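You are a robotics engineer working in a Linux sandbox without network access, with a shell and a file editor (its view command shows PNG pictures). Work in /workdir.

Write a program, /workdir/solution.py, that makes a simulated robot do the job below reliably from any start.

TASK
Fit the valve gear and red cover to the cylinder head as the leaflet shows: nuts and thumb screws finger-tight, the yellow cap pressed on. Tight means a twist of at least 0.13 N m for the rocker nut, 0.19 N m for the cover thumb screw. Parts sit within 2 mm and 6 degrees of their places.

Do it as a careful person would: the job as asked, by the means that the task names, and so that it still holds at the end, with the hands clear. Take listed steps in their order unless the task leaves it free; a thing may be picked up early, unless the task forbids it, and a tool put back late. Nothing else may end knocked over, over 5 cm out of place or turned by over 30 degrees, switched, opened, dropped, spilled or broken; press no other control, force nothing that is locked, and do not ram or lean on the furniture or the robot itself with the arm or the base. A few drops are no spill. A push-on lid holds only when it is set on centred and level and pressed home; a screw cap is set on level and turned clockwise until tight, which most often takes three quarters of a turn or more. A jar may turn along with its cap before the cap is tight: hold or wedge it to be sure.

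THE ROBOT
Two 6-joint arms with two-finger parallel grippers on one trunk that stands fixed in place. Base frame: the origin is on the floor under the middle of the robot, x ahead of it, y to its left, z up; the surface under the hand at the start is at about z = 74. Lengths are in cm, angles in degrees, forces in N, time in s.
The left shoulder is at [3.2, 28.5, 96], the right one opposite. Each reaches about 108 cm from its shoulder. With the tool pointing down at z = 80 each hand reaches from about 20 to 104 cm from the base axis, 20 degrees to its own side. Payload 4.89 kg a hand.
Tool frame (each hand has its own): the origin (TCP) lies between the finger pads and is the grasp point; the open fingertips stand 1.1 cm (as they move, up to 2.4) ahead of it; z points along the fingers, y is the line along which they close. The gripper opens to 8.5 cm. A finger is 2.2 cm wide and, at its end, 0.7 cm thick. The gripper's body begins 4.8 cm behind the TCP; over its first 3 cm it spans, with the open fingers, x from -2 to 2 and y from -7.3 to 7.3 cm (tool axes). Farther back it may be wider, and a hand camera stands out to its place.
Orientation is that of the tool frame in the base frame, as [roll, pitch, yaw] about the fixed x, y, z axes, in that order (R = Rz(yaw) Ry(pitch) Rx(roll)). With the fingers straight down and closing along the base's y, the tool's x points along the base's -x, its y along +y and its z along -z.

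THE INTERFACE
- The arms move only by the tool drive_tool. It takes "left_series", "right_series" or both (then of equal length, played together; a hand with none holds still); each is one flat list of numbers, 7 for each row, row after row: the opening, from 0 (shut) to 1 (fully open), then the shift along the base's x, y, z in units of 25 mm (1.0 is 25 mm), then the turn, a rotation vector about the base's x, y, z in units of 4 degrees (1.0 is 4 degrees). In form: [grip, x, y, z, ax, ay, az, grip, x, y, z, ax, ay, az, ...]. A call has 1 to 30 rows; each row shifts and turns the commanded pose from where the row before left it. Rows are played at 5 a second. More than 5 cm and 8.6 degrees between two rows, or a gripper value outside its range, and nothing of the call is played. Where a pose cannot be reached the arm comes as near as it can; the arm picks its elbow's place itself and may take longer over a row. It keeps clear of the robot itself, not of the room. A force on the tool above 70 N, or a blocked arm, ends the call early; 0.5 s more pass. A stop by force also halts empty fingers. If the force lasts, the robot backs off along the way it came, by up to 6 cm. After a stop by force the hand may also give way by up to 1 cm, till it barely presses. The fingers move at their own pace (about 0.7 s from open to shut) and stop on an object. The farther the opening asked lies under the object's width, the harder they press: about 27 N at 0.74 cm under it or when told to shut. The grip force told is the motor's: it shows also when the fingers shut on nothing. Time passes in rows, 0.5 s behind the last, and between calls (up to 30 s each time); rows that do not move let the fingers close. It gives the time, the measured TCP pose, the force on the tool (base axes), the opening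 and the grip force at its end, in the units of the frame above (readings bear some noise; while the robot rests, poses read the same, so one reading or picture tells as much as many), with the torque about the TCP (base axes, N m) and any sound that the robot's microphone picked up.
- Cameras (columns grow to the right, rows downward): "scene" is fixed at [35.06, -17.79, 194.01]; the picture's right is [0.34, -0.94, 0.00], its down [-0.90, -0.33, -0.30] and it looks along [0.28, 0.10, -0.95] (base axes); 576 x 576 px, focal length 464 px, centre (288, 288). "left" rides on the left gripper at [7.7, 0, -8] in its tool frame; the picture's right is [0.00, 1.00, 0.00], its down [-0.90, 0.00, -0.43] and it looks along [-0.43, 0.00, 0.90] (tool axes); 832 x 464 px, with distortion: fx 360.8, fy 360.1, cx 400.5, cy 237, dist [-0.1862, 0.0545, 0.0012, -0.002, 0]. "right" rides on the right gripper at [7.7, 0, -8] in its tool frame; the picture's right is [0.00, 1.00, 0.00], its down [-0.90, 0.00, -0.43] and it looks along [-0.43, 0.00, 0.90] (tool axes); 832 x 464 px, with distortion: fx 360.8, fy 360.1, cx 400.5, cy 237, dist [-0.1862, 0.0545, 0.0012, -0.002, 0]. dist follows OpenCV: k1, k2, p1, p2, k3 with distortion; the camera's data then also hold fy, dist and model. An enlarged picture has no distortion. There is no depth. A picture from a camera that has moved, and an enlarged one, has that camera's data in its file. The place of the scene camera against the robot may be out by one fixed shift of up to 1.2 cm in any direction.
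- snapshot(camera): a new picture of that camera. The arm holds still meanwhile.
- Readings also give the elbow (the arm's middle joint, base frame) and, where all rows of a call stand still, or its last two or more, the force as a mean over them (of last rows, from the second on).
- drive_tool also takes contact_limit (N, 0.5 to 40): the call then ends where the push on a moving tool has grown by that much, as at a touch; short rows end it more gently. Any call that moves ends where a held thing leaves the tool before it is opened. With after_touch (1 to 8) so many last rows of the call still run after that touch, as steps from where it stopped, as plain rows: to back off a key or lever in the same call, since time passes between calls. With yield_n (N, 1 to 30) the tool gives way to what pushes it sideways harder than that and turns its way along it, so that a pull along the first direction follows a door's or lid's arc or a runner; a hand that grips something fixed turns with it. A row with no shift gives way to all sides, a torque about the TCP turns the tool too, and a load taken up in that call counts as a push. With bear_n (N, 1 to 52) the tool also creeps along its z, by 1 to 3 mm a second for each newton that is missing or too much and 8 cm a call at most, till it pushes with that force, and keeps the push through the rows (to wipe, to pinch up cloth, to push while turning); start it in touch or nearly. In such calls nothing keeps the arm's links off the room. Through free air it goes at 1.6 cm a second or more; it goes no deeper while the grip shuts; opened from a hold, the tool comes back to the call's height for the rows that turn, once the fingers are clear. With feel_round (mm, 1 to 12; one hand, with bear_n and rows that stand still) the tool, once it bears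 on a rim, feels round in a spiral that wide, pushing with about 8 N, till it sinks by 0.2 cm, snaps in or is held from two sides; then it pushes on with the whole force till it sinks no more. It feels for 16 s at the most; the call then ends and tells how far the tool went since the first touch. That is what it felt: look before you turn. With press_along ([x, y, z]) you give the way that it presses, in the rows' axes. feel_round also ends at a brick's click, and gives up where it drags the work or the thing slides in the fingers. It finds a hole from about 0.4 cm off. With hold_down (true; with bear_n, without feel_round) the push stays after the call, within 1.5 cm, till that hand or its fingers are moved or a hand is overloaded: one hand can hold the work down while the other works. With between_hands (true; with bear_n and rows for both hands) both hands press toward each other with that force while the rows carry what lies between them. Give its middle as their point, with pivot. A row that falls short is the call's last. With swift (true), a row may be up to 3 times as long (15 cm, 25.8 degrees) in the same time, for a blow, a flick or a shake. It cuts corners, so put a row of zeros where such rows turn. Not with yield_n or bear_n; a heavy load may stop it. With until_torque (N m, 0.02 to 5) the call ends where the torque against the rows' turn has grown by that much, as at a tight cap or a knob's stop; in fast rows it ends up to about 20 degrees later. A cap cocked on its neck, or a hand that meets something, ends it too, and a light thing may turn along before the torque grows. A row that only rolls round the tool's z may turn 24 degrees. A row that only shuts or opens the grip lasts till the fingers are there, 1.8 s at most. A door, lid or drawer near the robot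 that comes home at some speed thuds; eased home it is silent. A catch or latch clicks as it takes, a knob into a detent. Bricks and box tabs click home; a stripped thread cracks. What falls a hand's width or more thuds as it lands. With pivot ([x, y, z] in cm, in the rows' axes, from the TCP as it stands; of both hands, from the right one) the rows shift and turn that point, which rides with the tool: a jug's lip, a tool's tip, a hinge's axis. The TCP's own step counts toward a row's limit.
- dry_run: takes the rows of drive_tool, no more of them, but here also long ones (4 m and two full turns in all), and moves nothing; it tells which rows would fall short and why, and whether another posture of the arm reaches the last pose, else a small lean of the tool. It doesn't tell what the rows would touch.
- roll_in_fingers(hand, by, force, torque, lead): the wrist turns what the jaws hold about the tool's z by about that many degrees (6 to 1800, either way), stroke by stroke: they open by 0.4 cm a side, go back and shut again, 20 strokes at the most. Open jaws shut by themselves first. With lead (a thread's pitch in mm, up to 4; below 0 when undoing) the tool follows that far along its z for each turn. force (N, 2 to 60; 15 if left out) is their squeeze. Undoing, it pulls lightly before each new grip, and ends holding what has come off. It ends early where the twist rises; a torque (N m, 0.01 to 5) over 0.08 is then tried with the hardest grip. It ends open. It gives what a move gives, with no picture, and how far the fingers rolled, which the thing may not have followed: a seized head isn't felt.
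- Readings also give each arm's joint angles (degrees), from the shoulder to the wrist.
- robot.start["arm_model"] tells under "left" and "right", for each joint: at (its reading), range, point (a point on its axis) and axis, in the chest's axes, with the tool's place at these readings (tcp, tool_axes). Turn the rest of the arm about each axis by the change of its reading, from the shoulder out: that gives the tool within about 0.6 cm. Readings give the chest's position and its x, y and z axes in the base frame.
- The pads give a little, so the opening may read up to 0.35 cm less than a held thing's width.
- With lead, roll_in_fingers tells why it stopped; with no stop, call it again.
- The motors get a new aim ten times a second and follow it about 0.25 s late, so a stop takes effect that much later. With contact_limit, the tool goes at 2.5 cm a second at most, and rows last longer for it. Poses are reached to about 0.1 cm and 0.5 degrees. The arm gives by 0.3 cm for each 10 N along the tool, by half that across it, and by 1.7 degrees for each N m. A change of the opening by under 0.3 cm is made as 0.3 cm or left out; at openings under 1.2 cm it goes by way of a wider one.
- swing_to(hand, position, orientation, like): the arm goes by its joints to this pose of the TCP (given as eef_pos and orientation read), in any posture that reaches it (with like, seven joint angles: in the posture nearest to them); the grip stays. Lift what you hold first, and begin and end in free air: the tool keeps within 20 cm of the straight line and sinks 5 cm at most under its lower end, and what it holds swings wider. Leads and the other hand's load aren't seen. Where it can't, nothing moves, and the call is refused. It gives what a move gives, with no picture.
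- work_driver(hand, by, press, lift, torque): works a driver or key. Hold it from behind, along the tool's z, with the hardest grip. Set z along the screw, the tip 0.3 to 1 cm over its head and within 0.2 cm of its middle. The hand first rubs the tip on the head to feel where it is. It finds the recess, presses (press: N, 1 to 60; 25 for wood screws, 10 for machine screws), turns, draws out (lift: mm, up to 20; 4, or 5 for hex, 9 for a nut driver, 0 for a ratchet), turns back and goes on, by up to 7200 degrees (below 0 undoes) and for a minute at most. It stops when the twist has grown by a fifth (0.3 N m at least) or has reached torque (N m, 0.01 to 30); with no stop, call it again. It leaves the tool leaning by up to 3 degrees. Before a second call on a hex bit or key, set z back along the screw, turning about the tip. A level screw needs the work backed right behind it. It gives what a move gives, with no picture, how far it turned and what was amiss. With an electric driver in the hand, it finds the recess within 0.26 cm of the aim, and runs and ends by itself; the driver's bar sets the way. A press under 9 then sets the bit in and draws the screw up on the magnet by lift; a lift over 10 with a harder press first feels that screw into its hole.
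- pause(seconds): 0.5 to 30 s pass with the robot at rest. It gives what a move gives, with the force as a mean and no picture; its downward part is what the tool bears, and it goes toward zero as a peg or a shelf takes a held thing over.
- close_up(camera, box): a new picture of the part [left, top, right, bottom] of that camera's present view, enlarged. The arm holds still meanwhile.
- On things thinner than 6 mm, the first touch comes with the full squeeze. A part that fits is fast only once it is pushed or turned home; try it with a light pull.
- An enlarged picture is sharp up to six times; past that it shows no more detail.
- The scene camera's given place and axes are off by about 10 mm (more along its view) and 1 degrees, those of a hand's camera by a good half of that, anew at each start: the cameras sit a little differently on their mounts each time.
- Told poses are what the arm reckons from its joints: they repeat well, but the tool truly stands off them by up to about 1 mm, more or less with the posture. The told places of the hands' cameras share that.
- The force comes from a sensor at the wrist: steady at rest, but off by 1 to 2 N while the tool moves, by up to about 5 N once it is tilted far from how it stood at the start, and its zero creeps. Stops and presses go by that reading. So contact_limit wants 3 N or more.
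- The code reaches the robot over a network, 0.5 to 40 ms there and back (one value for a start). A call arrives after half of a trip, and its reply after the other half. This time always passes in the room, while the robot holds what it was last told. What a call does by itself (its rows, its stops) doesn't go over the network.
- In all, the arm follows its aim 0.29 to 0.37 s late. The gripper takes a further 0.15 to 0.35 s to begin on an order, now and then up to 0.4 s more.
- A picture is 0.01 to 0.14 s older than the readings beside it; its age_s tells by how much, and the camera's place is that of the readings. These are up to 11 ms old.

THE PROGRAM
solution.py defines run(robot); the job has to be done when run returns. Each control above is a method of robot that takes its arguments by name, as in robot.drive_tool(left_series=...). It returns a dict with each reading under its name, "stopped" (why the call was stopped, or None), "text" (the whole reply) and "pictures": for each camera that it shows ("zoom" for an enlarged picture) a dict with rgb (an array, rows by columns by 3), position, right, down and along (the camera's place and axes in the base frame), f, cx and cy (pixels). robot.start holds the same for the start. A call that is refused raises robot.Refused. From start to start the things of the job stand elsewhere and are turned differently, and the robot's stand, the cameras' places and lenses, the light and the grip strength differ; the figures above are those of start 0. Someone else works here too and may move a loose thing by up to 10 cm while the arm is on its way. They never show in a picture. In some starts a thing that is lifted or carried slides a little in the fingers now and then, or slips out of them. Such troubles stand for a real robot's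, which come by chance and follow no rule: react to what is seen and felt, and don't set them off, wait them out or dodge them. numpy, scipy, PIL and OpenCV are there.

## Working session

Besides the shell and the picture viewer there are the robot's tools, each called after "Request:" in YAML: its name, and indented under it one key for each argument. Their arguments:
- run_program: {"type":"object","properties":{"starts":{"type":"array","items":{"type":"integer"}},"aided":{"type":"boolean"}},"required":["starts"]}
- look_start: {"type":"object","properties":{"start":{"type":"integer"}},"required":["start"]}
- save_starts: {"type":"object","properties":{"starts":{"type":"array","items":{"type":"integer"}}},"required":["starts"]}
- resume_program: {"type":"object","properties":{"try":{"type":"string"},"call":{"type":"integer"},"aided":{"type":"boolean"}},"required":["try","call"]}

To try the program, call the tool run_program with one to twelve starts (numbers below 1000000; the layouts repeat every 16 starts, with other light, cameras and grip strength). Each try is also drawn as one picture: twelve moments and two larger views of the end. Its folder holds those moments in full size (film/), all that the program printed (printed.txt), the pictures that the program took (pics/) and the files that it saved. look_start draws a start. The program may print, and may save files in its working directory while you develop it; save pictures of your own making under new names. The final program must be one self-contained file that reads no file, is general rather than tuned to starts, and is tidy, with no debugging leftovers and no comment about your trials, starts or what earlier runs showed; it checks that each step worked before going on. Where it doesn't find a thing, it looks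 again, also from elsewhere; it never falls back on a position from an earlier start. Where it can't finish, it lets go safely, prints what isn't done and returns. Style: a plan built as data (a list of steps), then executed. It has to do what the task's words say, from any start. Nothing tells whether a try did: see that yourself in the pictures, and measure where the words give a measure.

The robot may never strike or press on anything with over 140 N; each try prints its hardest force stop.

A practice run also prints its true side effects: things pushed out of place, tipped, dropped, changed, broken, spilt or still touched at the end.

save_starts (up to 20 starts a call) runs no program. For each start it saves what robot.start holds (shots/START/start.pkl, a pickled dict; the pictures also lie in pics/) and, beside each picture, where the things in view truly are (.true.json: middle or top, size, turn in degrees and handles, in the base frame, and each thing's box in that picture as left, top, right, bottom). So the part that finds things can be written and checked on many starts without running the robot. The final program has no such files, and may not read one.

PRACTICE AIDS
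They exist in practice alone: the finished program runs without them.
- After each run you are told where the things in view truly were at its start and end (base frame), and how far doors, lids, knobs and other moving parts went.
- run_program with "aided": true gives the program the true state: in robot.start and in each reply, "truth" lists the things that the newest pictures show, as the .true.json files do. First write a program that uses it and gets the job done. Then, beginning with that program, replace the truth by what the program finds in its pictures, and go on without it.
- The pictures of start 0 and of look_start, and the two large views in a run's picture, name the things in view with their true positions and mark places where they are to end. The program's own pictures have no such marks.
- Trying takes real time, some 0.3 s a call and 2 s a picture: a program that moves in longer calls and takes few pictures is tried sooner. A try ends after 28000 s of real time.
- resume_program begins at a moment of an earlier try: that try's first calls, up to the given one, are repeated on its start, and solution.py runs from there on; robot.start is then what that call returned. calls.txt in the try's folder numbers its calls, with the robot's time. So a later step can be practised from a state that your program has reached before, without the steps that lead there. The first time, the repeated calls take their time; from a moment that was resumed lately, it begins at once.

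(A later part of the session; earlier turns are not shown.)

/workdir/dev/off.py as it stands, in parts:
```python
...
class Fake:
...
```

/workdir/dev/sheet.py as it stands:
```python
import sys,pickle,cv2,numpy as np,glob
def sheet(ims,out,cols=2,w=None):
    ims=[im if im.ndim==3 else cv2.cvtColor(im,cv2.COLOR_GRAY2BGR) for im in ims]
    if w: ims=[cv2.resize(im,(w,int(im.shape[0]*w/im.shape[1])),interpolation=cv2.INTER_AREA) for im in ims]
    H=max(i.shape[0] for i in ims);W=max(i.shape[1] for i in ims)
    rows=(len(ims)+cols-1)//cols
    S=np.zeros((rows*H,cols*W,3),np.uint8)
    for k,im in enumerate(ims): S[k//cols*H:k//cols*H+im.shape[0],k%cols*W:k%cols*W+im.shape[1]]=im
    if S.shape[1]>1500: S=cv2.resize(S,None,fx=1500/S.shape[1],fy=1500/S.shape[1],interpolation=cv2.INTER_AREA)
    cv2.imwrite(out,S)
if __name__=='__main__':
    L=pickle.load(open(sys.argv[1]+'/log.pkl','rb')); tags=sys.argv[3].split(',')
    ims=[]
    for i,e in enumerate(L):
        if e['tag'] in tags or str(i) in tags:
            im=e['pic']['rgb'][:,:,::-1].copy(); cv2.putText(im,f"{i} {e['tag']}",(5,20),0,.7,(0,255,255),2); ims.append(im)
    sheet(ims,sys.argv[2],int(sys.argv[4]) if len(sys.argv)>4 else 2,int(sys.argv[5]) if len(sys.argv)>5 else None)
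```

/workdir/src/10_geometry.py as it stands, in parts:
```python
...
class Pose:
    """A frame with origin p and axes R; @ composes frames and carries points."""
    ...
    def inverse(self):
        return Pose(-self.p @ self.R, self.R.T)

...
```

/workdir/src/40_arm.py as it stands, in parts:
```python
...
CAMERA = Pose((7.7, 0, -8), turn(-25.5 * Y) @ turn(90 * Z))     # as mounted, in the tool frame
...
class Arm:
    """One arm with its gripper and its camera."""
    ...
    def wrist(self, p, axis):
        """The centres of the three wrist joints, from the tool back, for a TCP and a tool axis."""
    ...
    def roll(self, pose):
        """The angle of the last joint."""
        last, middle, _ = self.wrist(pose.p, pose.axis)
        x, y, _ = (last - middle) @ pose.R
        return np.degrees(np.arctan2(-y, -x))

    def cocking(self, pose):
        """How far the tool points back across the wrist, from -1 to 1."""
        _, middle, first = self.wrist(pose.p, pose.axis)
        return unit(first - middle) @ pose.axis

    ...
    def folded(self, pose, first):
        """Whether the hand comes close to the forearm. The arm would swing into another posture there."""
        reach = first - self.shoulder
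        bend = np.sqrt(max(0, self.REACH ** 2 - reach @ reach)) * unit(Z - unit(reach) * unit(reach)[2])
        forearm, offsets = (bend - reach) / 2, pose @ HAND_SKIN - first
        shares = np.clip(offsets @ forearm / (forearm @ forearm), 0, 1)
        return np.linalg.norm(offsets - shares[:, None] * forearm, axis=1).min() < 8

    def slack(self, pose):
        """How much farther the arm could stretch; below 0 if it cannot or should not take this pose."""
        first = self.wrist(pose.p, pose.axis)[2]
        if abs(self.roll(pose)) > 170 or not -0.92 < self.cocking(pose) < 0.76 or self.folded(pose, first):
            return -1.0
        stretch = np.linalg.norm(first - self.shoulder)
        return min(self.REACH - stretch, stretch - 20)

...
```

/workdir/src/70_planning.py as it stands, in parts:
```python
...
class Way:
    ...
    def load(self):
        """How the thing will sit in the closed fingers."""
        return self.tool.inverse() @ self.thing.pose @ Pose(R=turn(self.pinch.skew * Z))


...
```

Request:
run_program:
  starts: [130,131,132,133,134,135,136,137,138,139]

```text
start 130: the program ran to its end; ended at 2903 s after 882 calls; force stops 0; side effects: none; picture: runs/035_start130/film.png
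truly, at the start (base frame, cm): pushrod middle [78.0, 41.0, 78.2], turned -90.0 degrees; rocker arm middle [80.5, 11.7, 74.7], turned -167.0 degrees; pivot collar middle [72.0, 41.0, 74.5], turned 80.0 degrees; pushrod middle [78.0, 37.0, 78.2], turned -90.0 degrees; rocker arm middle [89.7, 31.0, 74.7], turned -65.0 degrees; pivot collar middle [53.0, 15.6, 74.5], turned -124.0 degrees; pushrod middle [78.0, 33.0, 78.2], turned -90.0 degrees; rocker arm middle [58.5, 24.2, 74.7], turned -37.0 degrees; pivot collar middle [62.7, 35.2, 74.5], turned 145.0 degrees; pushrod middle [78.0, 29.0, 78.2], turned -90.0 degrees; rocker arm middle [80.1, -4.1, 74.7], turned 29.0 degrees; pivot collar middle [52.6, -8.9, 74.5], turned 53.0 degrees; rocker cover middle [66.0, -35.1, 78.9], turned -170.0 degrees; rocker nut middle [48.3, 14.5, 74.7], turned -34.0 degrees; rocker nut middle [55.7, -4.0, 74.7], turned -41.0 degrees; rocker nut middle [55.6, 0.1, 74.7], turned -178.0 degrees
truly, at the end (base frame, cm): pushrod middle [64.2, 9.2, 79.0], turned -105.0 degrees; rocker arm middle [67.1, -0.4, 83.0], turned -89.0 degrees; pivot collar middle [66.6, 4.4, 84.3], turned 50.0 degrees; pushrod middle [64.2, 4.4, 79.0], turned -90.0 degrees; rocker arm middle [67.2, 9.2, 83.0], turned -89.0 degrees; pivot collar middle [66.6, 9.2, 84.3], turned -157.0 degrees; pushrod middle [64.2, -0.5, 79.0], turned -90.0 degrees; rocker arm middle [67.2, 4.4, 83.0], turned -90.0 degrees; pivot collar middle [66.6, -0.4, 84.3], turned 115.0 degrees; pushrod middle [64.2, -5.2, 79.0], turned -90.0 degrees; rocker arm middle [67.2, -5.2, 83.0], turned -90.0 degrees; pivot collar middle [66.6, -5.2, 84.3], turned 68.0 degrees; rocker cover middle [67.0, 2.0, 84.7], turned -90.0 degrees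; rocker nut middle [66.6, 4.4, 85.5], turned -81.0 degrees; rocker nut middle [66.6, -5.2, 85.5], turned -21.0 degrees; rocker nut middle [66.6, -0.4, 85.5], turned 160.0 degrees
Trying again: the rocker slipped out of the left hand.
Trying again: the collar slipped out of the left hand.
All parts are fitted.

start 131: the program ran to its end; ended at 2474 s after 756 calls; force stops 0; side effects: none; picture: runs/035_start131/film.png
truly, at the start (base frame, cm): pushrod middle [63.2, 38.1, 78.2], turned -78.0 degrees; rocker arm middle [44.4, 7.7, 74.7], turned 78.0 degrees; pivot collar middle [68.2, 5.8, 74.5], turned -74.0 degrees; pushrod middle [64.0, 34.2, 78.2], turned -78.0 degrees; rocker arm middle [39.6, 16.9, 74.7], turned 103.0 degrees; pivot collar middle [52.1, 34.4, 74.5], turned 105.0 degrees; pushrod middle [64.9, 30.3, 78.2], turned -78.0 degrees; rocker arm middle [76.8, 35.0, 74.7], turned 108.0 degrees; pivot collar middle [46.5, 2.3, 74.5], turned -151.0 degrees; pushrod middle [65.7, 26.3, 78.2], turned -78.0 degrees; rocker arm middle [39.0, -0.1, 74.7], turned 75.0 degrees; pivot collar middle [55.4, 24.8, 74.5], turned 29.0 degrees; rocker cover middle [58.7, -31.9, 78.9], turned -3.0 degrees; rocker nut middle [49.1, -21.2, 74.7], turned -89.0 degrees; rocker nut middle [41.5, -9.2, 74.7], turned 158.0 degrees; rocker nut middle [44.6, -16.5, 74.7], turned 51.0 degrees
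truly, at the end (base frame, cm): pushrod middle [54.2, 4.1, 79.0], turned -90.0 degrees; rocker arm middle [57.2, -5.4, 83.0], turned -90.0 degrees; pivot collar middle [56.6, -5.4, 84.3], turned -73.0 degrees; pushrod middle [54.2, -0.6, 79.0], turned -90.0 degrees; pivot collar middle [56.6, 4.2, 84.3], turned 76.0 degrees; pushrod middle [54.2, -5.4, 79.0], turned -90.0 degrees; rocker arm middle [57.2, -0.6, 83.0], turned -90.0 degrees; pivot collar middle [56.5, -10.2, 84.3], turned -136.0 degrees; pushrod middle [54.2, -10.2, 79.0], turned -90.0 degrees; pivot collar middle [56.7, -0.6, 84.3], turned -1.0 degrees; rocker cover middle [57.0, -2.9, 84.7], turned 90.0 degrees; rocker nut middle [56.6, -10.2, 85.5], turned -22.0 degrees; rocker nut middle [56.6, -0.6, 85.5], turned 36.0 degrees; cover thumb screw middle [57.0, -12.6, 84.6], turned 118.0 degrees; cover thumb screw middle [57.0, 6.6, 84.6], turned 112.0 degrees; filler cap middle [57.0, -2.9, 89.4], turned -145.0 degrees
Trying again: a rocker is not where it was.
All parts are fitted.

start 132: the program ran to its end; ended at 2131 s after 743 calls; force stops 0; side effects: none; picture: runs/035_start132/film.png
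truly, at the start (base frame, cm): pushrod middle [73.0, 46.0, 78.2], turned -90.0 degrees; rocker arm middle [66.7, 29.9, 74.7], turned 177.0 degrees; pivot collar middle [52.2, 30.8, 74.5], turned 111.0 degrees; pushrod middle [73.0, 42.0, 78.2], turned -90.0 degrees; rocker arm middle [49.5, 6.2, 74.7], turned 69.0 degrees; pivot collar middle [74.0, 17.8, 74.5], turned -29.0 degrees; pushrod middle [73.0, 38.0, 78.2], turned -90.0 degrees; rocker arm middle [74.8, 8.5, 74.7], turned -170.0 degrees; pivot collar middle [50.5, 17.0, 74.5], turned 90.0 degrees; pushrod middle [73.0, 34.0, 78.2], turned -90.0 degrees; rocker arm middle [47.4, 43.0, 74.7], turned -151.0 degrees; pivot collar middle [58.3, 26.7, 74.5], turned 124.0 degrees; rocker cover middle [68.9, -26.6, 78.9], turned -100.0 degrees; rocker nut middle [51.4, -35.3, 74.7], turned 77.0 degrees; rocker nut middle [54.4, -19.7, 74.7], turned -140.0 degrees; rocker nut middle [43.3, -16.0, 74.7], turned -160.0 degrees
truly, at the end (base frame, cm): pushrod middle [59.2, 14.2, 79.0], turned 98.0 degrees; rocker arm middle [62.2, 9.3, 83.0], turned -90.0 degrees; pivot collar middle [61.6, 14.1, 84.3], turned 111.0 degrees; pushrod middle [59.2, 9.4, 79.0], turned -90.0 degrees; rocker arm middle [62.2, -0.2, 83.0], turned -90.0 degrees; pivot collar middle [61.6, 9.3, 84.3], turned -52.0 degrees; pushrod middle [59.2, 4.6, 79.0], turned -79.0 degrees; rocker arm middle [62.1, 4.6, 83.0], turned -90.0 degrees; pivot collar middle [61.6, -0.3, 84.3], turned 59.0 degrees; pushrod middle [59.2, -0.3, 79.0], turned -90.0 degrees; rocker arm middle [62.2, 14.1, 83.0], turned -90.0 degrees; pivot collar middle [61.6, 4.5, 84.3], turned 94.0 degrees; rocker cover middle [68.1, -23.2, 78.9], turned -99.0 degrees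; rocker nut middle [61.6, 14.2, 85.5], turned 101.0 degrees; rocker nut middle [61.6, -0.2, 85.5], turned -139.0 degrees; rocker nut middle [61.6, 4.6, 85.5], turned -139.0 degrees
Trying again: the pushrod slipped out of the left hand.
Trying again: a collar is not where it was.
Trying again: the cover slipped out of the right hand.
Trying again: the left arm finds no clear way.
Trying again: the left arm finds no clear way.
Trying again: the left arm finds no clear way.
Trying again: the left arm finds no clear way.
Trying again: the left arm finds no clear way.
Trying again: the left arm finds no clear way.
Trying again: the left arm finds no clear way.
Trying again: the left arm finds no clear way.
Trying again: the left arm finds no clear way.
Trying again: the left arm finds no clear way.
Trying again: the left arm finds no clear way.
Trying again: the left arm finds no clear way.
Trying again: the left arm finds no clear way.
Stopped: the cover took too many tries. Not fitted: cover, thumb screw, thumb screw, cap.

start 133: the program ran to its end; ended at 2365 s after 722 calls; force stops 0; side effects: none; picture: runs/035_start133/film.png
truly, at the start (base frame, cm): pushrod middle [68.0, 31.0, 78.2], turned -90.0 degrees; rocker arm middle [78.8, 28.6, 74.7], turned 146.0 degrees; pivot collar middle [62.0, 34.5, 74.5], turned 51.0 degrees; pushrod middle [68.0, 27.0, 78.2], turned -90.0 degrees; rocker arm middle [40.1, 11.0, 74.7], turned -78.0 degrees; pivot collar middle [48.1, 11.1, 74.5], turned 171.0 degrees; pushrod middle [68.0, 23.0, 78.2], turned -90.0 degrees; rocker arm middle [49.5, 36.4, 74.7], turned 33.0 degrees; pivot collar middle [46.3, -4.3, 74.5], turned 135.0 degrees; pushrod middle [68.0, 19.0, 78.2], turned -90.0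 degrees; rocker arm middle [43.8, 26.4, 74.7], turned -12.0 degrees; pivot collar middle [38.6, 35.3, 74.5], turned -138.0 degrees; rocker cover middle [63.2, -46.5, 78.9], turned 4.0 degrees; rocker nut middle [68.3, -4.1, 74.7], turned -23.0 degrees; rocker nut middle [45.3, 5.5, 74.7], turned -11.0 degrees; rocker nut middle [45.7, -22.6, 74.7], turned 18.0 degrees
truly, at the end (base frame, cm): pushrod middle [54.2, -0.8, 79.0], turned -90.0 degrees; rocker arm middle [57.2, -5.6, 83.0], turned -89.0 degrees; pivot collar middle [56.6, -5.6, 84.3], turned 22.0 degrees; pushrod middle [54.2, -5.6, 79.0], turned -90.0 degrees; rocker arm middle [57.2, -15.2, 83.0], turned -89.0 degrees; pivot collar middle [56.6, -10.3, 84.3], turned 172.0 degrees; pushrod middle [54.2, -10.5, 79.0], turned -90.0 degrees; rocker arm middle [57.1, -0.8, 83.0], turned -90.0 degrees; pivot collar middle [56.6, -15.2, 84.3], turned 135.0 degrees; pushrod middle [54.2, -15.2, 79.0], turned -90.0 degrees; rocker arm middle [57.2, -10.4, 83.0], turned -90.0 degrees; pivot collar middle [56.6, -0.9, 84.3], turned -143.0 degrees; rocker cover middle [57.0, -8.0, 84.7], turned 90.0 degrees; rocker nut middle [56.6, -15.2, 85.5], turned 161.0 degrees; rocker nut middle [56.6, -10.4, 85.5], turned -19.0 degrees; rocker nut middle [56.6, -0.8, 85.5], turned -19.0 degrees
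Trying again: a nut is not where it was.
All parts are fitted.

start 134: the program ran to its end; ended at 2363 s after 689 calls; force stops 0; side effects: none; picture: runs/035_start134/film.png
truly, at the start (base frame, cm): pushrod middle [70.7, 28.8, 78.2], turned -86.0 degrees; rocker arm middle [53.9, 32.9, 74.7], turned 76.0 degrees; pivot collar middle [66.3, 38.4, 74.5], turned 166.0 degrees; pushrod middle [71.0, 24.8, 78.2], turned -86.0 degrees; rocker arm middle [61.4, 17.2, 74.7], turned -108.0 degrees; pivot collar middle [43.4, -9.7, 74.5], turned 47.0 degrees; pushrod middle [71.3, 20.8, 78.2], turned -86.0 degrees; rocker arm middle [77.5, -9.0, 74.7], turned -157.0 degrees; pivot collar middle [51.3, -4.6, 74.5], turned 14.0 degrees; pushrod middle [71.6, 16.8, 78.2], turned -86.0 degrees; rocker arm middle [50.7, 17.5, 74.7], turned -2.0 degrees; pivot collar middle [72.1, -4.1, 74.5], turned 7.0 degrees; rocker cover middle [64.3, -36.0, 78.9], turned 1.0 degrees; rocker nut middle [54.1, 10.6, 74.7], turned 54.0 degrees; rocker nut middle [78.6, -30.4, 74.7], turned -132.0 degrees; rocker nut middle [49.9, -34.8, 74.7], turned -101.0 degrees
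truly, at the end (base frame, cm): pushrod middle [59.3, -0.8, 79.0], turned -90.0 degrees; rocker arm middle [62.1, -0.9, 83.0], turned -91.0 degrees; pivot collar middle [61.7, -0.8, 84.3], turned 129.0 degrees; pushrod middle [59.2, -5.6, 79.0], turned -90.0 degrees; rocker arm middle [62.2, -10.4, 83.0], turned -90.0 degrees; pivot collar middle [61.6, -5.6, 84.3], turned 53.0 degrees; pushrod middle [59.3, -10.4, 79.0], turned -90.0 degrees; rocker arm middle [62.2, -15.2, 83.0], turned -91.0 degrees; pivot collar middle [61.6, -15.2, 84.3], turned 24.0 degrees; pushrod middle [59.2, -15.2, 79.0], turned -90.0 degrees; rocker arm middle [62.2, -5.6, 83.0], turned -90.0 degrees; pivot collar middle [61.6, -10.4, 84.3], turned -127.0 degrees; rocker cover middle [61.9, -8.0, 84.7], turned 90.0 degrees; rocker nut middle [61.6, -10.4, 85.5], turned 41.0 degrees; rocker nut middle [61.6, -5.6, 85.5], turned 39.0 degrees; rocker nut middle [61.6, -0.8, 85.5], turned -81.0 degrees
All parts are fitted.

start 135: the program ran to its end; ended at 2289 s after 688 calls; force stops 0; side effects: none; picture: runs/035_start135/film.png
truly, at the start (base frame, cm): pushrod middle [67.3, 28.3, 78.2], turned -93.0 degrees; rocker arm middle [79.2, 29.0, 74.7], turned -160.0 degrees; pivot collar middle [39.1, 1.1, 74.5], turned 152.0 degrees; pushrod middle [67.1, 24.3, 78.2], turned -93.0 degrees; rocker arm middle [81.5, 19.6, 74.7], turned -39.0 degrees; pivot collar middle [46.3, -7.6, 74.5], turned -97.0 degrees; pushrod middle [66.9, 20.3, 78.2], turned -93.0 degrees; rocker arm middle [52.6, 31.9, 74.7], turned -88.0 degrees; pivot collar middle [60.0, 22.5, 74.5], turned 150.0 degrees; pushrod middle [66.7, 16.3, 78.2], turned -93.0 degrees; rocker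 arm middle [53.3, 23.6, 74.7], turned 30.0 degrees; pivot collar middle [46.8, 10.8, 74.5], turned 14.0 degrees; rocker cover middle [72.9, -44.4, 78.9], turned 51.0 degrees; rocker nut middle [63.2, -26.0, 74.7], turned 156.0 degrees; rocker nut middle [43.0, -12.5, 74.7], turned -27.0 degrees; rocker nut middle [42.5, -43.6, 74.7], turned -55.0 degrees
truly, at the end (base frame, cm): pushrod middle [54.2, -0.8, 79.0], turned -90.0 degrees; rocker arm middle [57.1, -5.6, 83.0], turned -89.0 degrees; pivot collar middle [56.6, -10.5, 84.3], turned 142.0 degrees; pushrod middle [54.2, -5.7, 79.0], turned -90.0 degrees; rocker arm middle [57.2, -0.9, 83.0], turned -91.0 degrees; pivot collar middle [56.5, -15.2, 84.3], turned -112.0 degrees; pushrod middle [54.2, -10.5, 79.0], turned -90.0 degrees; rocker arm middle [57.2, -10.4, 83.0], turned -91.0 degrees; pivot collar middle [56.6, -0.9, 84.3], turned 128.0 degrees; pushrod middle [54.2, -15.2, 79.0], turned -136.0 degrees; rocker arm middle [57.1, -15.3, 83.0], turned -90.0 degrees; pivot collar middle [56.6, -5.6, 84.3], turned -9.0 degrees; rocker cover middle [57.0, -8.0, 84.7], turned 90.0 degrees; rocker nut middle [56.6, -15.2, 85.5], turned 99.0 degrees; rocker nut middle [56.6, -10.4, 85.5], turned -21.0 degrees; rocker nut middle [56.6, -5.6, 85.5], turned 159.0 degrees
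All parts are fitted.

start 136: the program ran to its end; ended at 4512 s after 1520 calls; force stops 0; side effects: none; picture: runs/035_start136/film.png
truly, at the start (base frame, cm): pushrod middle [75.8, 34.8, 78.2], turned -84.0 degrees; rocker arm middle [81.6, 3.8, 74.7], turned 166.0 degrees; pivot collar middle [53.3, 4.6, 74.5], turned -126.0 degrees; pushrod middle [76.2, 30.9, 78.2], turned -84.0 degrees; rocker arm middle [50.1, -8.8, 74.7], turned 138.0 degrees; pivot collar middle [67.7, 22.3, 74.5], turned 91.0 degrees; pushrod middle [76.6, 26.9, 78.2], turned -84.0 degrees; rocker arm middle [60.0, 24.3, 74.7], turned 37.0 degrees; pivot collar middle [90.6, 37.7, 74.5], turned 160.0 degrees; pushrod middle [77.0, 22.9, 78.2], turned -84.0 degrees; rocker arm middle [49.3, 25.8, 74.7], turned 119.0 degrees; pivot collar middle [61.9, 34.4, 74.5], turned 68.0 degrees; rocker cover middle [78.7, -39.2, 78.9], turned 107.0 degrees; rocker nut middle [62.6, -46.2, 74.7], turned 145.0 degrees; rocker nut middle [56.6, -49.0, 74.7], turned 77.0 degrees; rocker nut middle [52.1, -22.7, 74.7], turned -72.0 degrees
truly, at the end (base frame, cm): pushrod middle [64.2, 4.2, 79.0], turned -90.0 degrees; rocker arm middle [67.2, -5.4, 83.0], turned -90.0 degrees; pivot collar middle [66.6, -10.2, 84.3], turned -111.0 degrees; pushrod middle [64.2, -0.6, 79.0], turned -90.0 degrees; rocker arm middle [67.1, -10.3, 83.0], turned -90.0 degrees; pivot collar middle [66.6, -5.4, 84.3], turned 62.0 degrees; pushrod middle [64.3, -5.4, 79.0], turned -90.0 degrees; rocker arm middle [67.2, -0.6, 83.0], turned -90.0 degrees; pivot collar middle [66.6, 4.1, 84.3], turned 98.0 degrees; pushrod middle [64.2, -10.2, 79.0], turned -90.0 degrees; rocker arm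 middle [67.2, 4.2, 83.0], turned -91.0 degrees; pivot collar middle [66.6, -0.6, 84.3], turned 37.0 degrees; rocker cover middle [67.0, -3.0, 84.7], turned 90.0 degrees; rocker nut middle [66.6, -5.4, 85.5], turned -80.0 degrees; rocker nut middle [66.6, -10.2, 85.5], turned -80.0 degrees; cover thumb screw middle [67.0, 6.6, 84.6], turned 147.0 degrees
Trying again: the rocker slipped out of the left hand.
Trying again: the rocker slipped out of the left hand.
Trying again: a rocker lies a little elsewhere.
Trying again: the collar slipped out of the left hand.
Trying again: the cap slipped out of the right hand.
Trying again: the cap does not go into its place.
Trying again: the cap does not go into its place.
Trying again: the cap does not go into its place.
Trying again: the cap does not go into its place.
Trying again: the cap does not go into its place.
Trying again: the cap does not go into its place.
Stopped: the cap took too many tries. Not fitted: cap.

start 137: the program ran to its end; ended at 2443 s after 775 calls; force stops 0; side effects: none; picture: runs/035_start137/film.png
truly, at the start (base frame, cm): pushrod middle [76.5, 39.1, 78.2], turned -90.0 degrees; rocker arm middle [56.6, 35.1, 74.7], turned 114.0 degrees; pivot collar middle [63.3, 28.5, 74.5], turned 131.0 degrees; pushrod middle [76.5, 35.1, 78.2], turned -90.0 degrees; rocker arm middle [81.7, 5.1, 74.7], turned 1.0 degrees; pivot collar middle [67.9, 27.4, 74.5], turned 21.0 degrees; pushrod middle [76.5, 31.1, 78.2], turned -90.0 degrees; rocker arm middle [55.0, 16.1, 74.7], turned 103.0 degrees; pivot collar middle [54.0, 9.5, 74.5], turned 150.0 degrees; pushrod middle [76.5, 27.1, 78.2], turned -90.0 degrees; rocker arm middle [55.4, -5.0, 74.7], turned 145.0 degrees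; pivot collar middle [83.3, 12.8, 74.5], turned 100.0 degrees; rocker cover middle [77.3, -31.0, 78.9], turned 151.0 degrees; rocker nut middle [59.1, -12.3, 74.7], turned 39.0 degrees; rocker nut middle [49.6, -9.1, 74.7], turned -19.0 degrees; rocker nut middle [81.1, -1.7, 74.7], turned 148.0 degrees
truly, at the end (base frame, cm): pushrod middle [64.2, 9.1, 79.0], turned -105.0 degrees; rocker arm middle [67.1, 4.4, 83.0], turned -90.0 degrees; pivot collar middle [66.7, 9.2, 84.3], turned 100.0 degrees; pushrod middle [64.2, 4.4, 79.0], turned -90.0 degrees; rocker arm middle [67.1, -5.3, 83.0], turned -90.0 degrees; pivot collar middle [66.6, 4.3, 84.3], turned -8.0 degrees; pushrod middle [64.2, -0.5, 79.0], turned -90.0 degrees; rocker arm middle [67.2, -0.4, 83.0], turned -90.0 degrees; pivot collar middle [66.6, -5.2, 84.3], turned 126.0 degrees; pushrod middle [64.2, -5.2, 79.0], turned -90.0 degrees; rocker arm middle [67.2, 9.2, 83.0], turned -90.0 degrees; pivot collar middle [66.7, -0.4, 84.3], turned 84.0 degrees; rocker cover middle [67.0, 2.0, 84.7], turned 90.0 degrees; rocker nut middle [66.6, -5.2, 85.5], turned 39.0 degrees; rocker nut middle [66.6, 4.4, 85.5], turned -21.0 degrees; rocker nut middle [66.6, -0.4, 85.5], turned 159.0 degrees
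Trying again: the fingers did not close on the thumb screw.
All parts are fitted.

start 138: the program ran to its end; ended at 2724 s after 841 calls; force stops 0; side effects: none; picture: runs/035_start138/film.png
truly, at the start (base frame, cm): pushrod middle [83.4, 33.7, 78.2], turned -93.0 degrees; rocker arm middle [67.2, 12.2, 74.7], turned 87.0 degrees; pivot collar middle [53.2, 5.9, 74.5], turned 22.0 degrees; pushrod middle [83.2, 29.7, 78.2], turned -93.0 degrees; rocker arm middle [58.3, 25.9, 74.7], turned 103.0 degrees; pivot collar middle [67.1, 22.4, 74.5], turned -95.0 degrees; pushrod middle [83.0, 25.7, 78.2], turned -93.0 degrees; rocker arm middle [87.2, -16.9, 74.7], turned 39.0 degrees; pivot collar middle [76.1, 21.7, 74.5], turned 51.0 degrees; pushrod middle [82.8, 21.7, 78.2], turned -93.0 degrees; rocker arm middle [103.8, 21.4, 74.7], turned -51.0 degrees; pivot collar middle [84.2, -4.9, 74.5], turned 27.0 degrees; rocker cover middle [83.1, -39.2, 78.9], turned 169.0 degrees; rocker nut middle [62.1, -22.7, 74.7], turned 48.0 degrees; rocker nut middle [57.9, -29.2, 74.7], turned -34.0 degrees; rocker nut middle [63.9, -32.3, 74.7], turned 111.0 degrees
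truly, at the end (base frame, cm): pushrod middle [69.2, -0.9, 79.0], turned -121.0 degrees; rocker arm middle [72.2, -10.4, 83.0], turned -90.0 degrees; pivot collar middle [71.5, -10.5, 84.3], turned 22.0 degrees; pushrod middle [69.2, -5.6, 79.0], turned -90.0 degrees; rocker arm middle [72.1, -5.6, 83.0], turned -90.0 degrees; pivot collar middle [71.6, -0.8, 84.3], turned -125.0 degrees; pushrod middle [69.2, -10.5, 79.0], turned -90.0 degrees; rocker arm middle [72.2, -15.2, 83.0], turned -90.0 degrees; pivot collar middle [71.6, -5.6, 84.3], turned 21.0 degrees; pushrod middle [69.2, -15.2, 79.0], turned -90.0 degrees; rocker arm middle [72.2, -0.8, 83.0], turned -90.0 degrees; pivot collar middle [71.7, -15.2, 84.3], turned -33.0 degrees; rocker cover middle [72.0, -8.0, 84.7], turned -90.0 degrees; rocker nut middle [71.6, -15.2, 85.5], turned 39.0 degrees; rocker nut middle [71.6, -10.4, 85.5], turned -139.0 degrees; cover thumb screw middle [72.0, -17.6, 84.6], turned 88.0 degrees
Trying again: the rocker slipped out of the left hand.
Trying again: the thumb screw slipped out of the left hand.
All parts are fitted.

start 139: the program ran to its end; ended at 2230 s after 669 calls; force stops 0; side effects: none; picture: runs/035_start139/film.png
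truly, at the start (base frame, cm): pushrod middle [86.5, 35.3, 78.2], turned -95.0 degrees; rocker arm middle [64.7, 19.7, 74.7], turned 41.0 degrees; pivot collar middle [94.6, 37.4, 74.5], turned 169.0 degrees; pushrod middle [86.1, 31.4, 78.2], turned -95.0 degrees; rocker arm middle [56.2, 4.1, 74.7], turned -91.0 degrees; pivot collar middle [78.2, 14.4, 74.5], turned -117.0 degrees; pushrod middle [85.7, 27.4, 78.2], turned -95.0 degrees; rocker arm middle [88.4, 3.9, 74.7], turned 37.0 degrees; pivot collar middle [72.6, 24.9, 74.5], turned -48.0 degrees; pushrod middle [85.4, 23.4, 78.2], turned -95.0 degrees; rocker arm middle [54.5, -3.7, 74.7], turned -128.0 degrees; pivot collar middle [62.4, 33.6, 74.5], turned -35.0 degrees; rocker cover middle [84.4, -42.0, 78.9], turned 4.0 degrees; rocker nut middle [83.8, -17.6, 74.7], turned -137.0 degrees; rocker nut middle [62.3, -41.5, 74.7], turned 14.0 degrees; rocker nut middle [53.1, -32.8, 74.7], turned -22.0 degrees
truly, at the end (base frame, cm): pushrod middle [69.2, 4.2, 79.0], turned -105.0 degrees; rocker arm middle [72.1, -0.6, 83.0], turned -91.0 degrees; pivot collar middle [71.5, 4.2, 84.3], turned 138.0 degrees; pushrod middle [69.2, -0.7, 79.0], turned -89.0 degrees; rocker arm middle [72.2, -5.5, 83.0], turned -90.0 degrees; pivot collar middle [71.5, -10.2, 84.3], turned -178.0 degrees; pushrod middle [69.2, -5.4, 79.0], turned -90.0 degrees; rocker arm middle [72.2, 4.2, 83.0], turned -90.0 degrees; pivot collar middle [71.6, -5.4, 84.3], turned -78.0 degrees; pushrod middle [69.2, -10.2, 79.0], turned -90.0 degrees; rocker arm middle [72.1, -10.2, 83.0], turned -91.0 degrees; pivot collar middle [71.6, -0.6, 84.3], turned -65.0 degrees; rocker cover middle [72.0, -3.1, 84.7], turned 90.0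 degrees; rocker nut middle [71.6, -10.2, 85.5], turned -141.0 degrees; rocker nut middle [71.6, -5.4, 85.5], turned 160.0 degrees; cover thumb screw middle [72.0, 6.6, 84.6], turned -165.0 degrees
All parts are fitted.
```

```bash
cd /workdir; ls runs/035_start132 runs/035_start132/film; ls runs/035_start132/pics | tail -5; tail -45 runs/035_start132/calls.txt | cut -c1-200; echo; ls runs/035_start136/pics | wc -l; sed -n '/^CAP = /,/^class Obstacles/p' src/20*
```

```text
runs/035_start132:
calls.txt
film
film.png
pics
printed.txt
solution.py

runs/035_start132/film:
00_0s.png
01_51s.png
02_97s.png
03_154s.png
04_271s.png
05_423s.png
06_625s.png
07_909s.png
08_1097s.png
09_1498s.png
10_1791s.png
11_2131s.png
799_zoom.png
802_zoom.json
802_zoom.png
804_zoom.json
804_zoom.png
699 2001.8 s close_up
700 2005.7 s drive_tool
701 2007.0 s drive_tool
702 2008.2 s drive_tool
703 2008.3 s close_up
704 2009.6 s drive_tool
705 2011.8 s drive_tool
706 2011.9 s close_up
707 2014.2 s drive_tool
708 2015.4 s drive_tool
709 2015.5 s close_up
710 2017.0 s drive_tool
711 2020.2 s drive_tool
712 2025.7 s drive_tool
713 2027.4 s drive_tool
714 2029.1 s drive_tool
715 2029.1 s close_up
716 2033.2 s drive_tool
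717 2033.2 s close_up
718 2036.0 s drive_tool
719 2036.0 s close_up
720 2041.1 s drive_tool
721 2042.4 s drive_tool
722 2042.4 s close_up
723 2043.7 s drive_tool
724 2046.6 s drive_tool
725 2046.6 s close_up
726 2050.5 s drive_tool
727 2051.8 s drive_tool
728 2051.8 s close_up
729 2053.1 s drive_tool
730 2055.3 s drive_tool
731 2055.4 s close_up
732 2057.7 s drive_tool
733 2057.7 s close_up
734 2085.8 s drive_tool
735 2087.2 s drive_tool
736 2087.3 s close_up
737 2091.2 s drive_tool
738 2091.2 s close_up
739 2095.4 s drive_tool
740 2095.4 s close_up
741 2099.3 s drive_tool
742 2099.3 s close_up
743 2130.8 s drive_tool

828
CAP = Shape(
    "cap",
    edges=np.vstack([shoulder(2.23, 1.8, 48), circle(2.25, 0, face=-1, wall=True, count=48), round_rim(2.25, (0.4, 0.9, 1.4))]),
    solids=[drum(2.25, (0, 1.9), sides=12)],
    tints={WARM: circle(1.4, 1.9, count=12)[:, :3]},
    mark=1.1, rests=(0, 90, 180), symmetry=0, tinge=0.6, pinches=(Pinch(1.1, 4.5, 0.75),))


# ---------------------------------------------------------------- the gripper and what is in its way

def finger_reach(opening):
    """How far the fingertips stand ahead of the TCP."""
    return np.interp(opening, (0, 2.5, 4, 6, 8.5), (2.4, 2.35, 2.2, 1.9, 1.1))


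def finger_boxes(opening):
    tip, half = finger_reach(opening), opening / 2
    return [(x, (side * half, side * (half + thick)), (tip - back, tip - front))
            for side in (-1, 1)
            for x, thick, front, back in (((-1.1, 1.1), 0.7, 0, 3.9), ((-1.1, 1.1), 1.4, 0.65, 3.9),
                                          ((-1.45, 1.45), 3.45, 3.7, 7))]


HAND_BOXES = (((-2.3, 2.3), (-7.5, 7.5), (-10, -4.8)), ((-4.2, 4.2), (-4.2, 4.2), (-17, -10)),
              ((-5.9, -3), (-2, 2), (-12.8, -8.1)), ((3, 10.4), (-1.8, 1.8), (-12.2, -7.6)))


def skin(boxes, step):
    """Points all over the faces of some boxes."""
    faces = []
    for limits in boxes:
        axes = [span(*sorted(pair), step) for pair in limits]
        faces += [grid(*axes[:k], axes[k][[0, -1]], *axes[k + 1:]) for k in range(3)]
    return np.unique(np.vstack(faces).round(3), axis=0)


HAND_SKIN = skin(HAND_BOXES, 1.5)


@cache
def gripper_skin(opening):
    return np.vstack([skin(finger_boxes(opening), 0.75), HAND_SKIN])


@cache
def fingers(opening):
    return Shape("fingers", None, [box(*limits) for limits in finger_boxes(opening)], {})


def entry(eye, rays, normals, offsets):
    """After how many of its lengths each ray from the eye enters a convex solid; infinite if never."""
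    slopes = rays @ normals.T + 1e-9
    crossings = -(normals @ eye + offsets) / slopes
    first, last = np.where(slopes < 0, crossings, 0).max(-1), np.where(slopes > 0, crossings, np.inf).min(-1)
    return np.where(first < last, first, np.inf)


class Obstacles:
```

View /workdir/runs/035_start132/film.png

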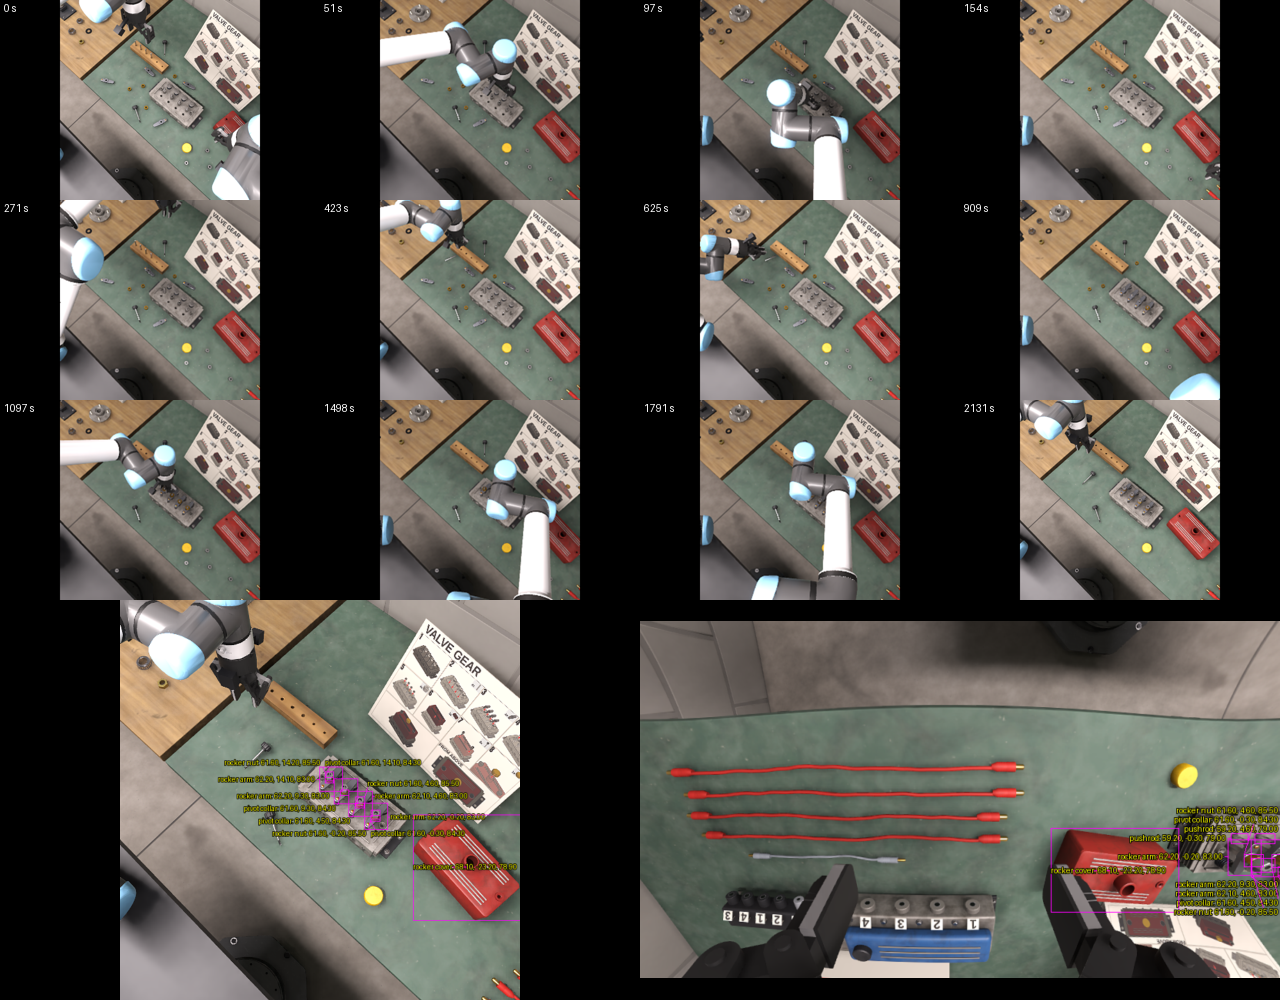

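View /workdir/runs/035_start136/film.png

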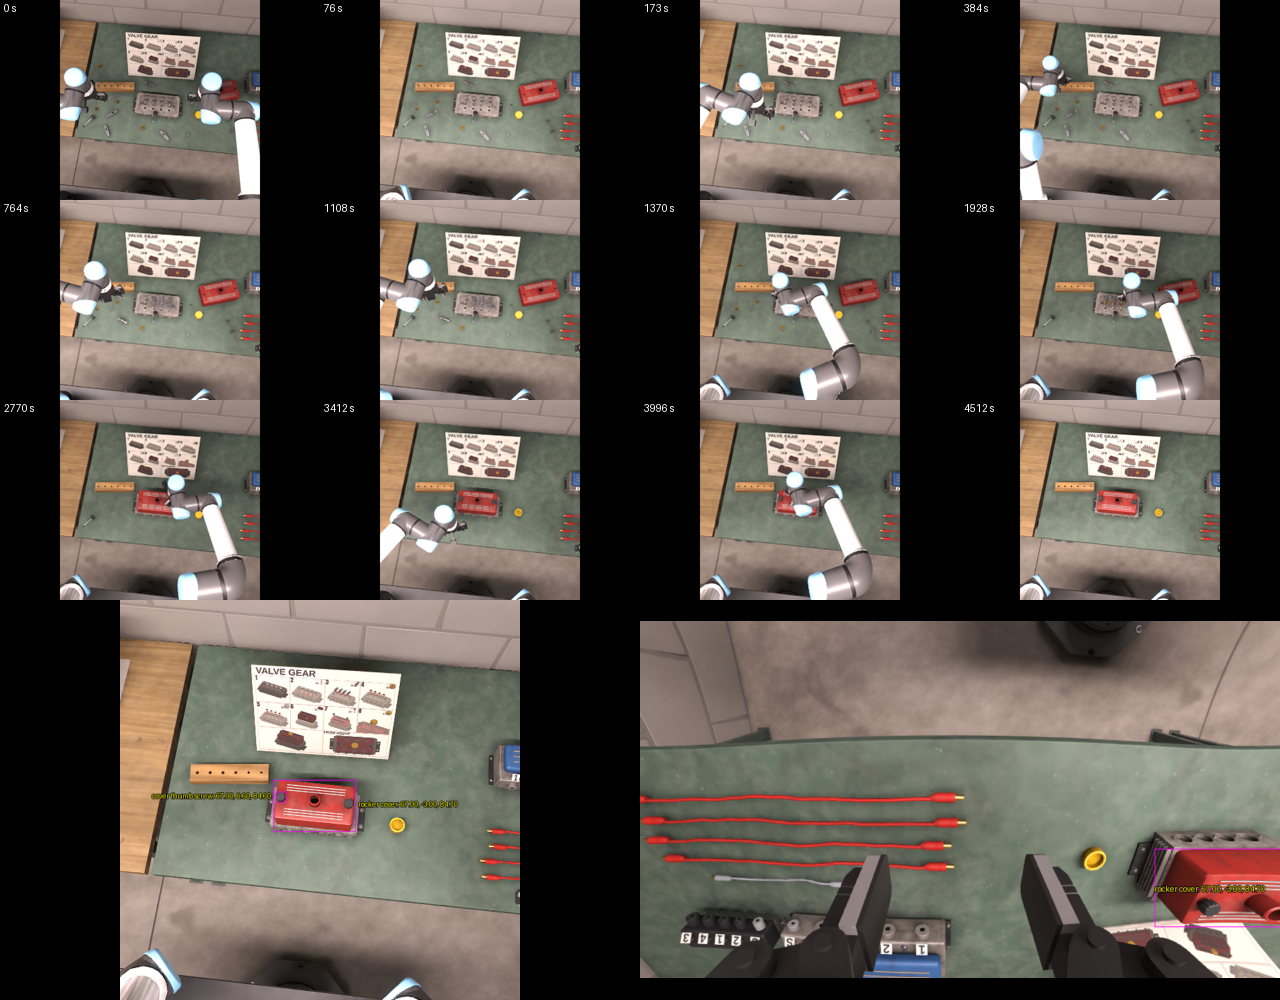

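```bash
cd /workdir; export OMP_NUM_THREADS=1 OPENBLAS_NUM_THREADS=1; ls runs/035_start132/pics | tail -14 | tr '\n' ' '; cat runs/035_start132/pics/804_zoom.json; cd dev; cat > t10.py <<'EOF'
from off import *
A=Arm(Fake(4),'left')
for n in (798,800,802,804,797,799):
    p=f'/workdir/runs/035_start132/pics/{n}_zoom.json'
    if not os.path.exists(p): continue
    j=json.load(open(p)); cam=Pose(j['position'],Rotation.from_matrix(np.c_[j['right'],j['down'],j['along']]).as_matrix()); T=cam@CAMERA.inverse()
    first=A.wrist(T.p,T.axis)[2]
    print(n,T.p,T.axis,'yaw %.1f roll %.2f cock %.2f'%(T.yaw,A.roll(T),A.cocking(T)),'folded',A.folded(T,first),'stretch %.1f slack %.1f'%(np.linalg.norm(first-A.shoulder),A.slack(T)))
EOF
python t10.py; python - <<'EOF'
import glob,cv2,sys
from sheet import sheet
fs=sorted(glob.glob('/workdir/runs/035_start136/pics/*_zoom.png'),key=lambda f:int(f.split('/')[-1].split('_')[0]))
ims=[]
for f in fs[-16:]:
    im=cv2.imread(f); cv2.putText(im,f.split('/')[-1],(5,30),0,1,(0,255,255),2); ims.append(im)
fs2=sorted(glob.glob('/workdir/runs/035_start132/pics/*_zoom.png'),key=lambda f:int(f.split('/')[-1].split('_')[0]))
for f in fs[-36:-16][::1][:0]+fs2[-4:]:
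    im=cv2.imread(f); cv2.putText(im,f.split('/')[-1],(5,30),0,1,(0,255,255),2); ims.append(im)
sheet(ims,'/workdir/view/a.png',4)
EOF
```

```text
789_zoom.json 789_zoom.png 792_zoom.json 792_zoom.png 794_zoom.json 794_zoom.png 797_zoom.json 797_zoom.png 799_zoom.json 799_zoom.png 802_zoom.json 802_zoom.png 804_zoom.json 804_zoom.png {"position": [67.54, 40.45, 105.44], "right": [0.3395, -0.9406, 0.0009], "down": [-0.8151, -0.2938, 0.4993], "along": [-0.4693, -0.1703, -0.8664], "f": 711.8, "cx": 411.0, "cy": 357.2, "age_s": 0.086}802 [54.87 39.37 98.06] [ 0.02 -0.07 -1.  ] yaw -70.1 roll -85.06 cock -0.07 folded False stretch 44.8 slack 24.8
804 [59.74 37.63 98.06] [-0.07 -0.03 -1.  ] yaw -160.2 roll -170.32 cock -0.01 folded False stretch 51.6 slack -1.0
797 [57.97 32.7  97.86] [-0.03  0.07 -1.  ] yaw 109.8 roll 107.24 cock 0.07 folded False stretch 49.5 slack 29.5
799 [52.91 34.49 98.02] [ 0.07  0.03 -1.  ] yaw 20.0 roll 13.23 cock 0.02 folded False stretch 42.3 slack 22.3
```

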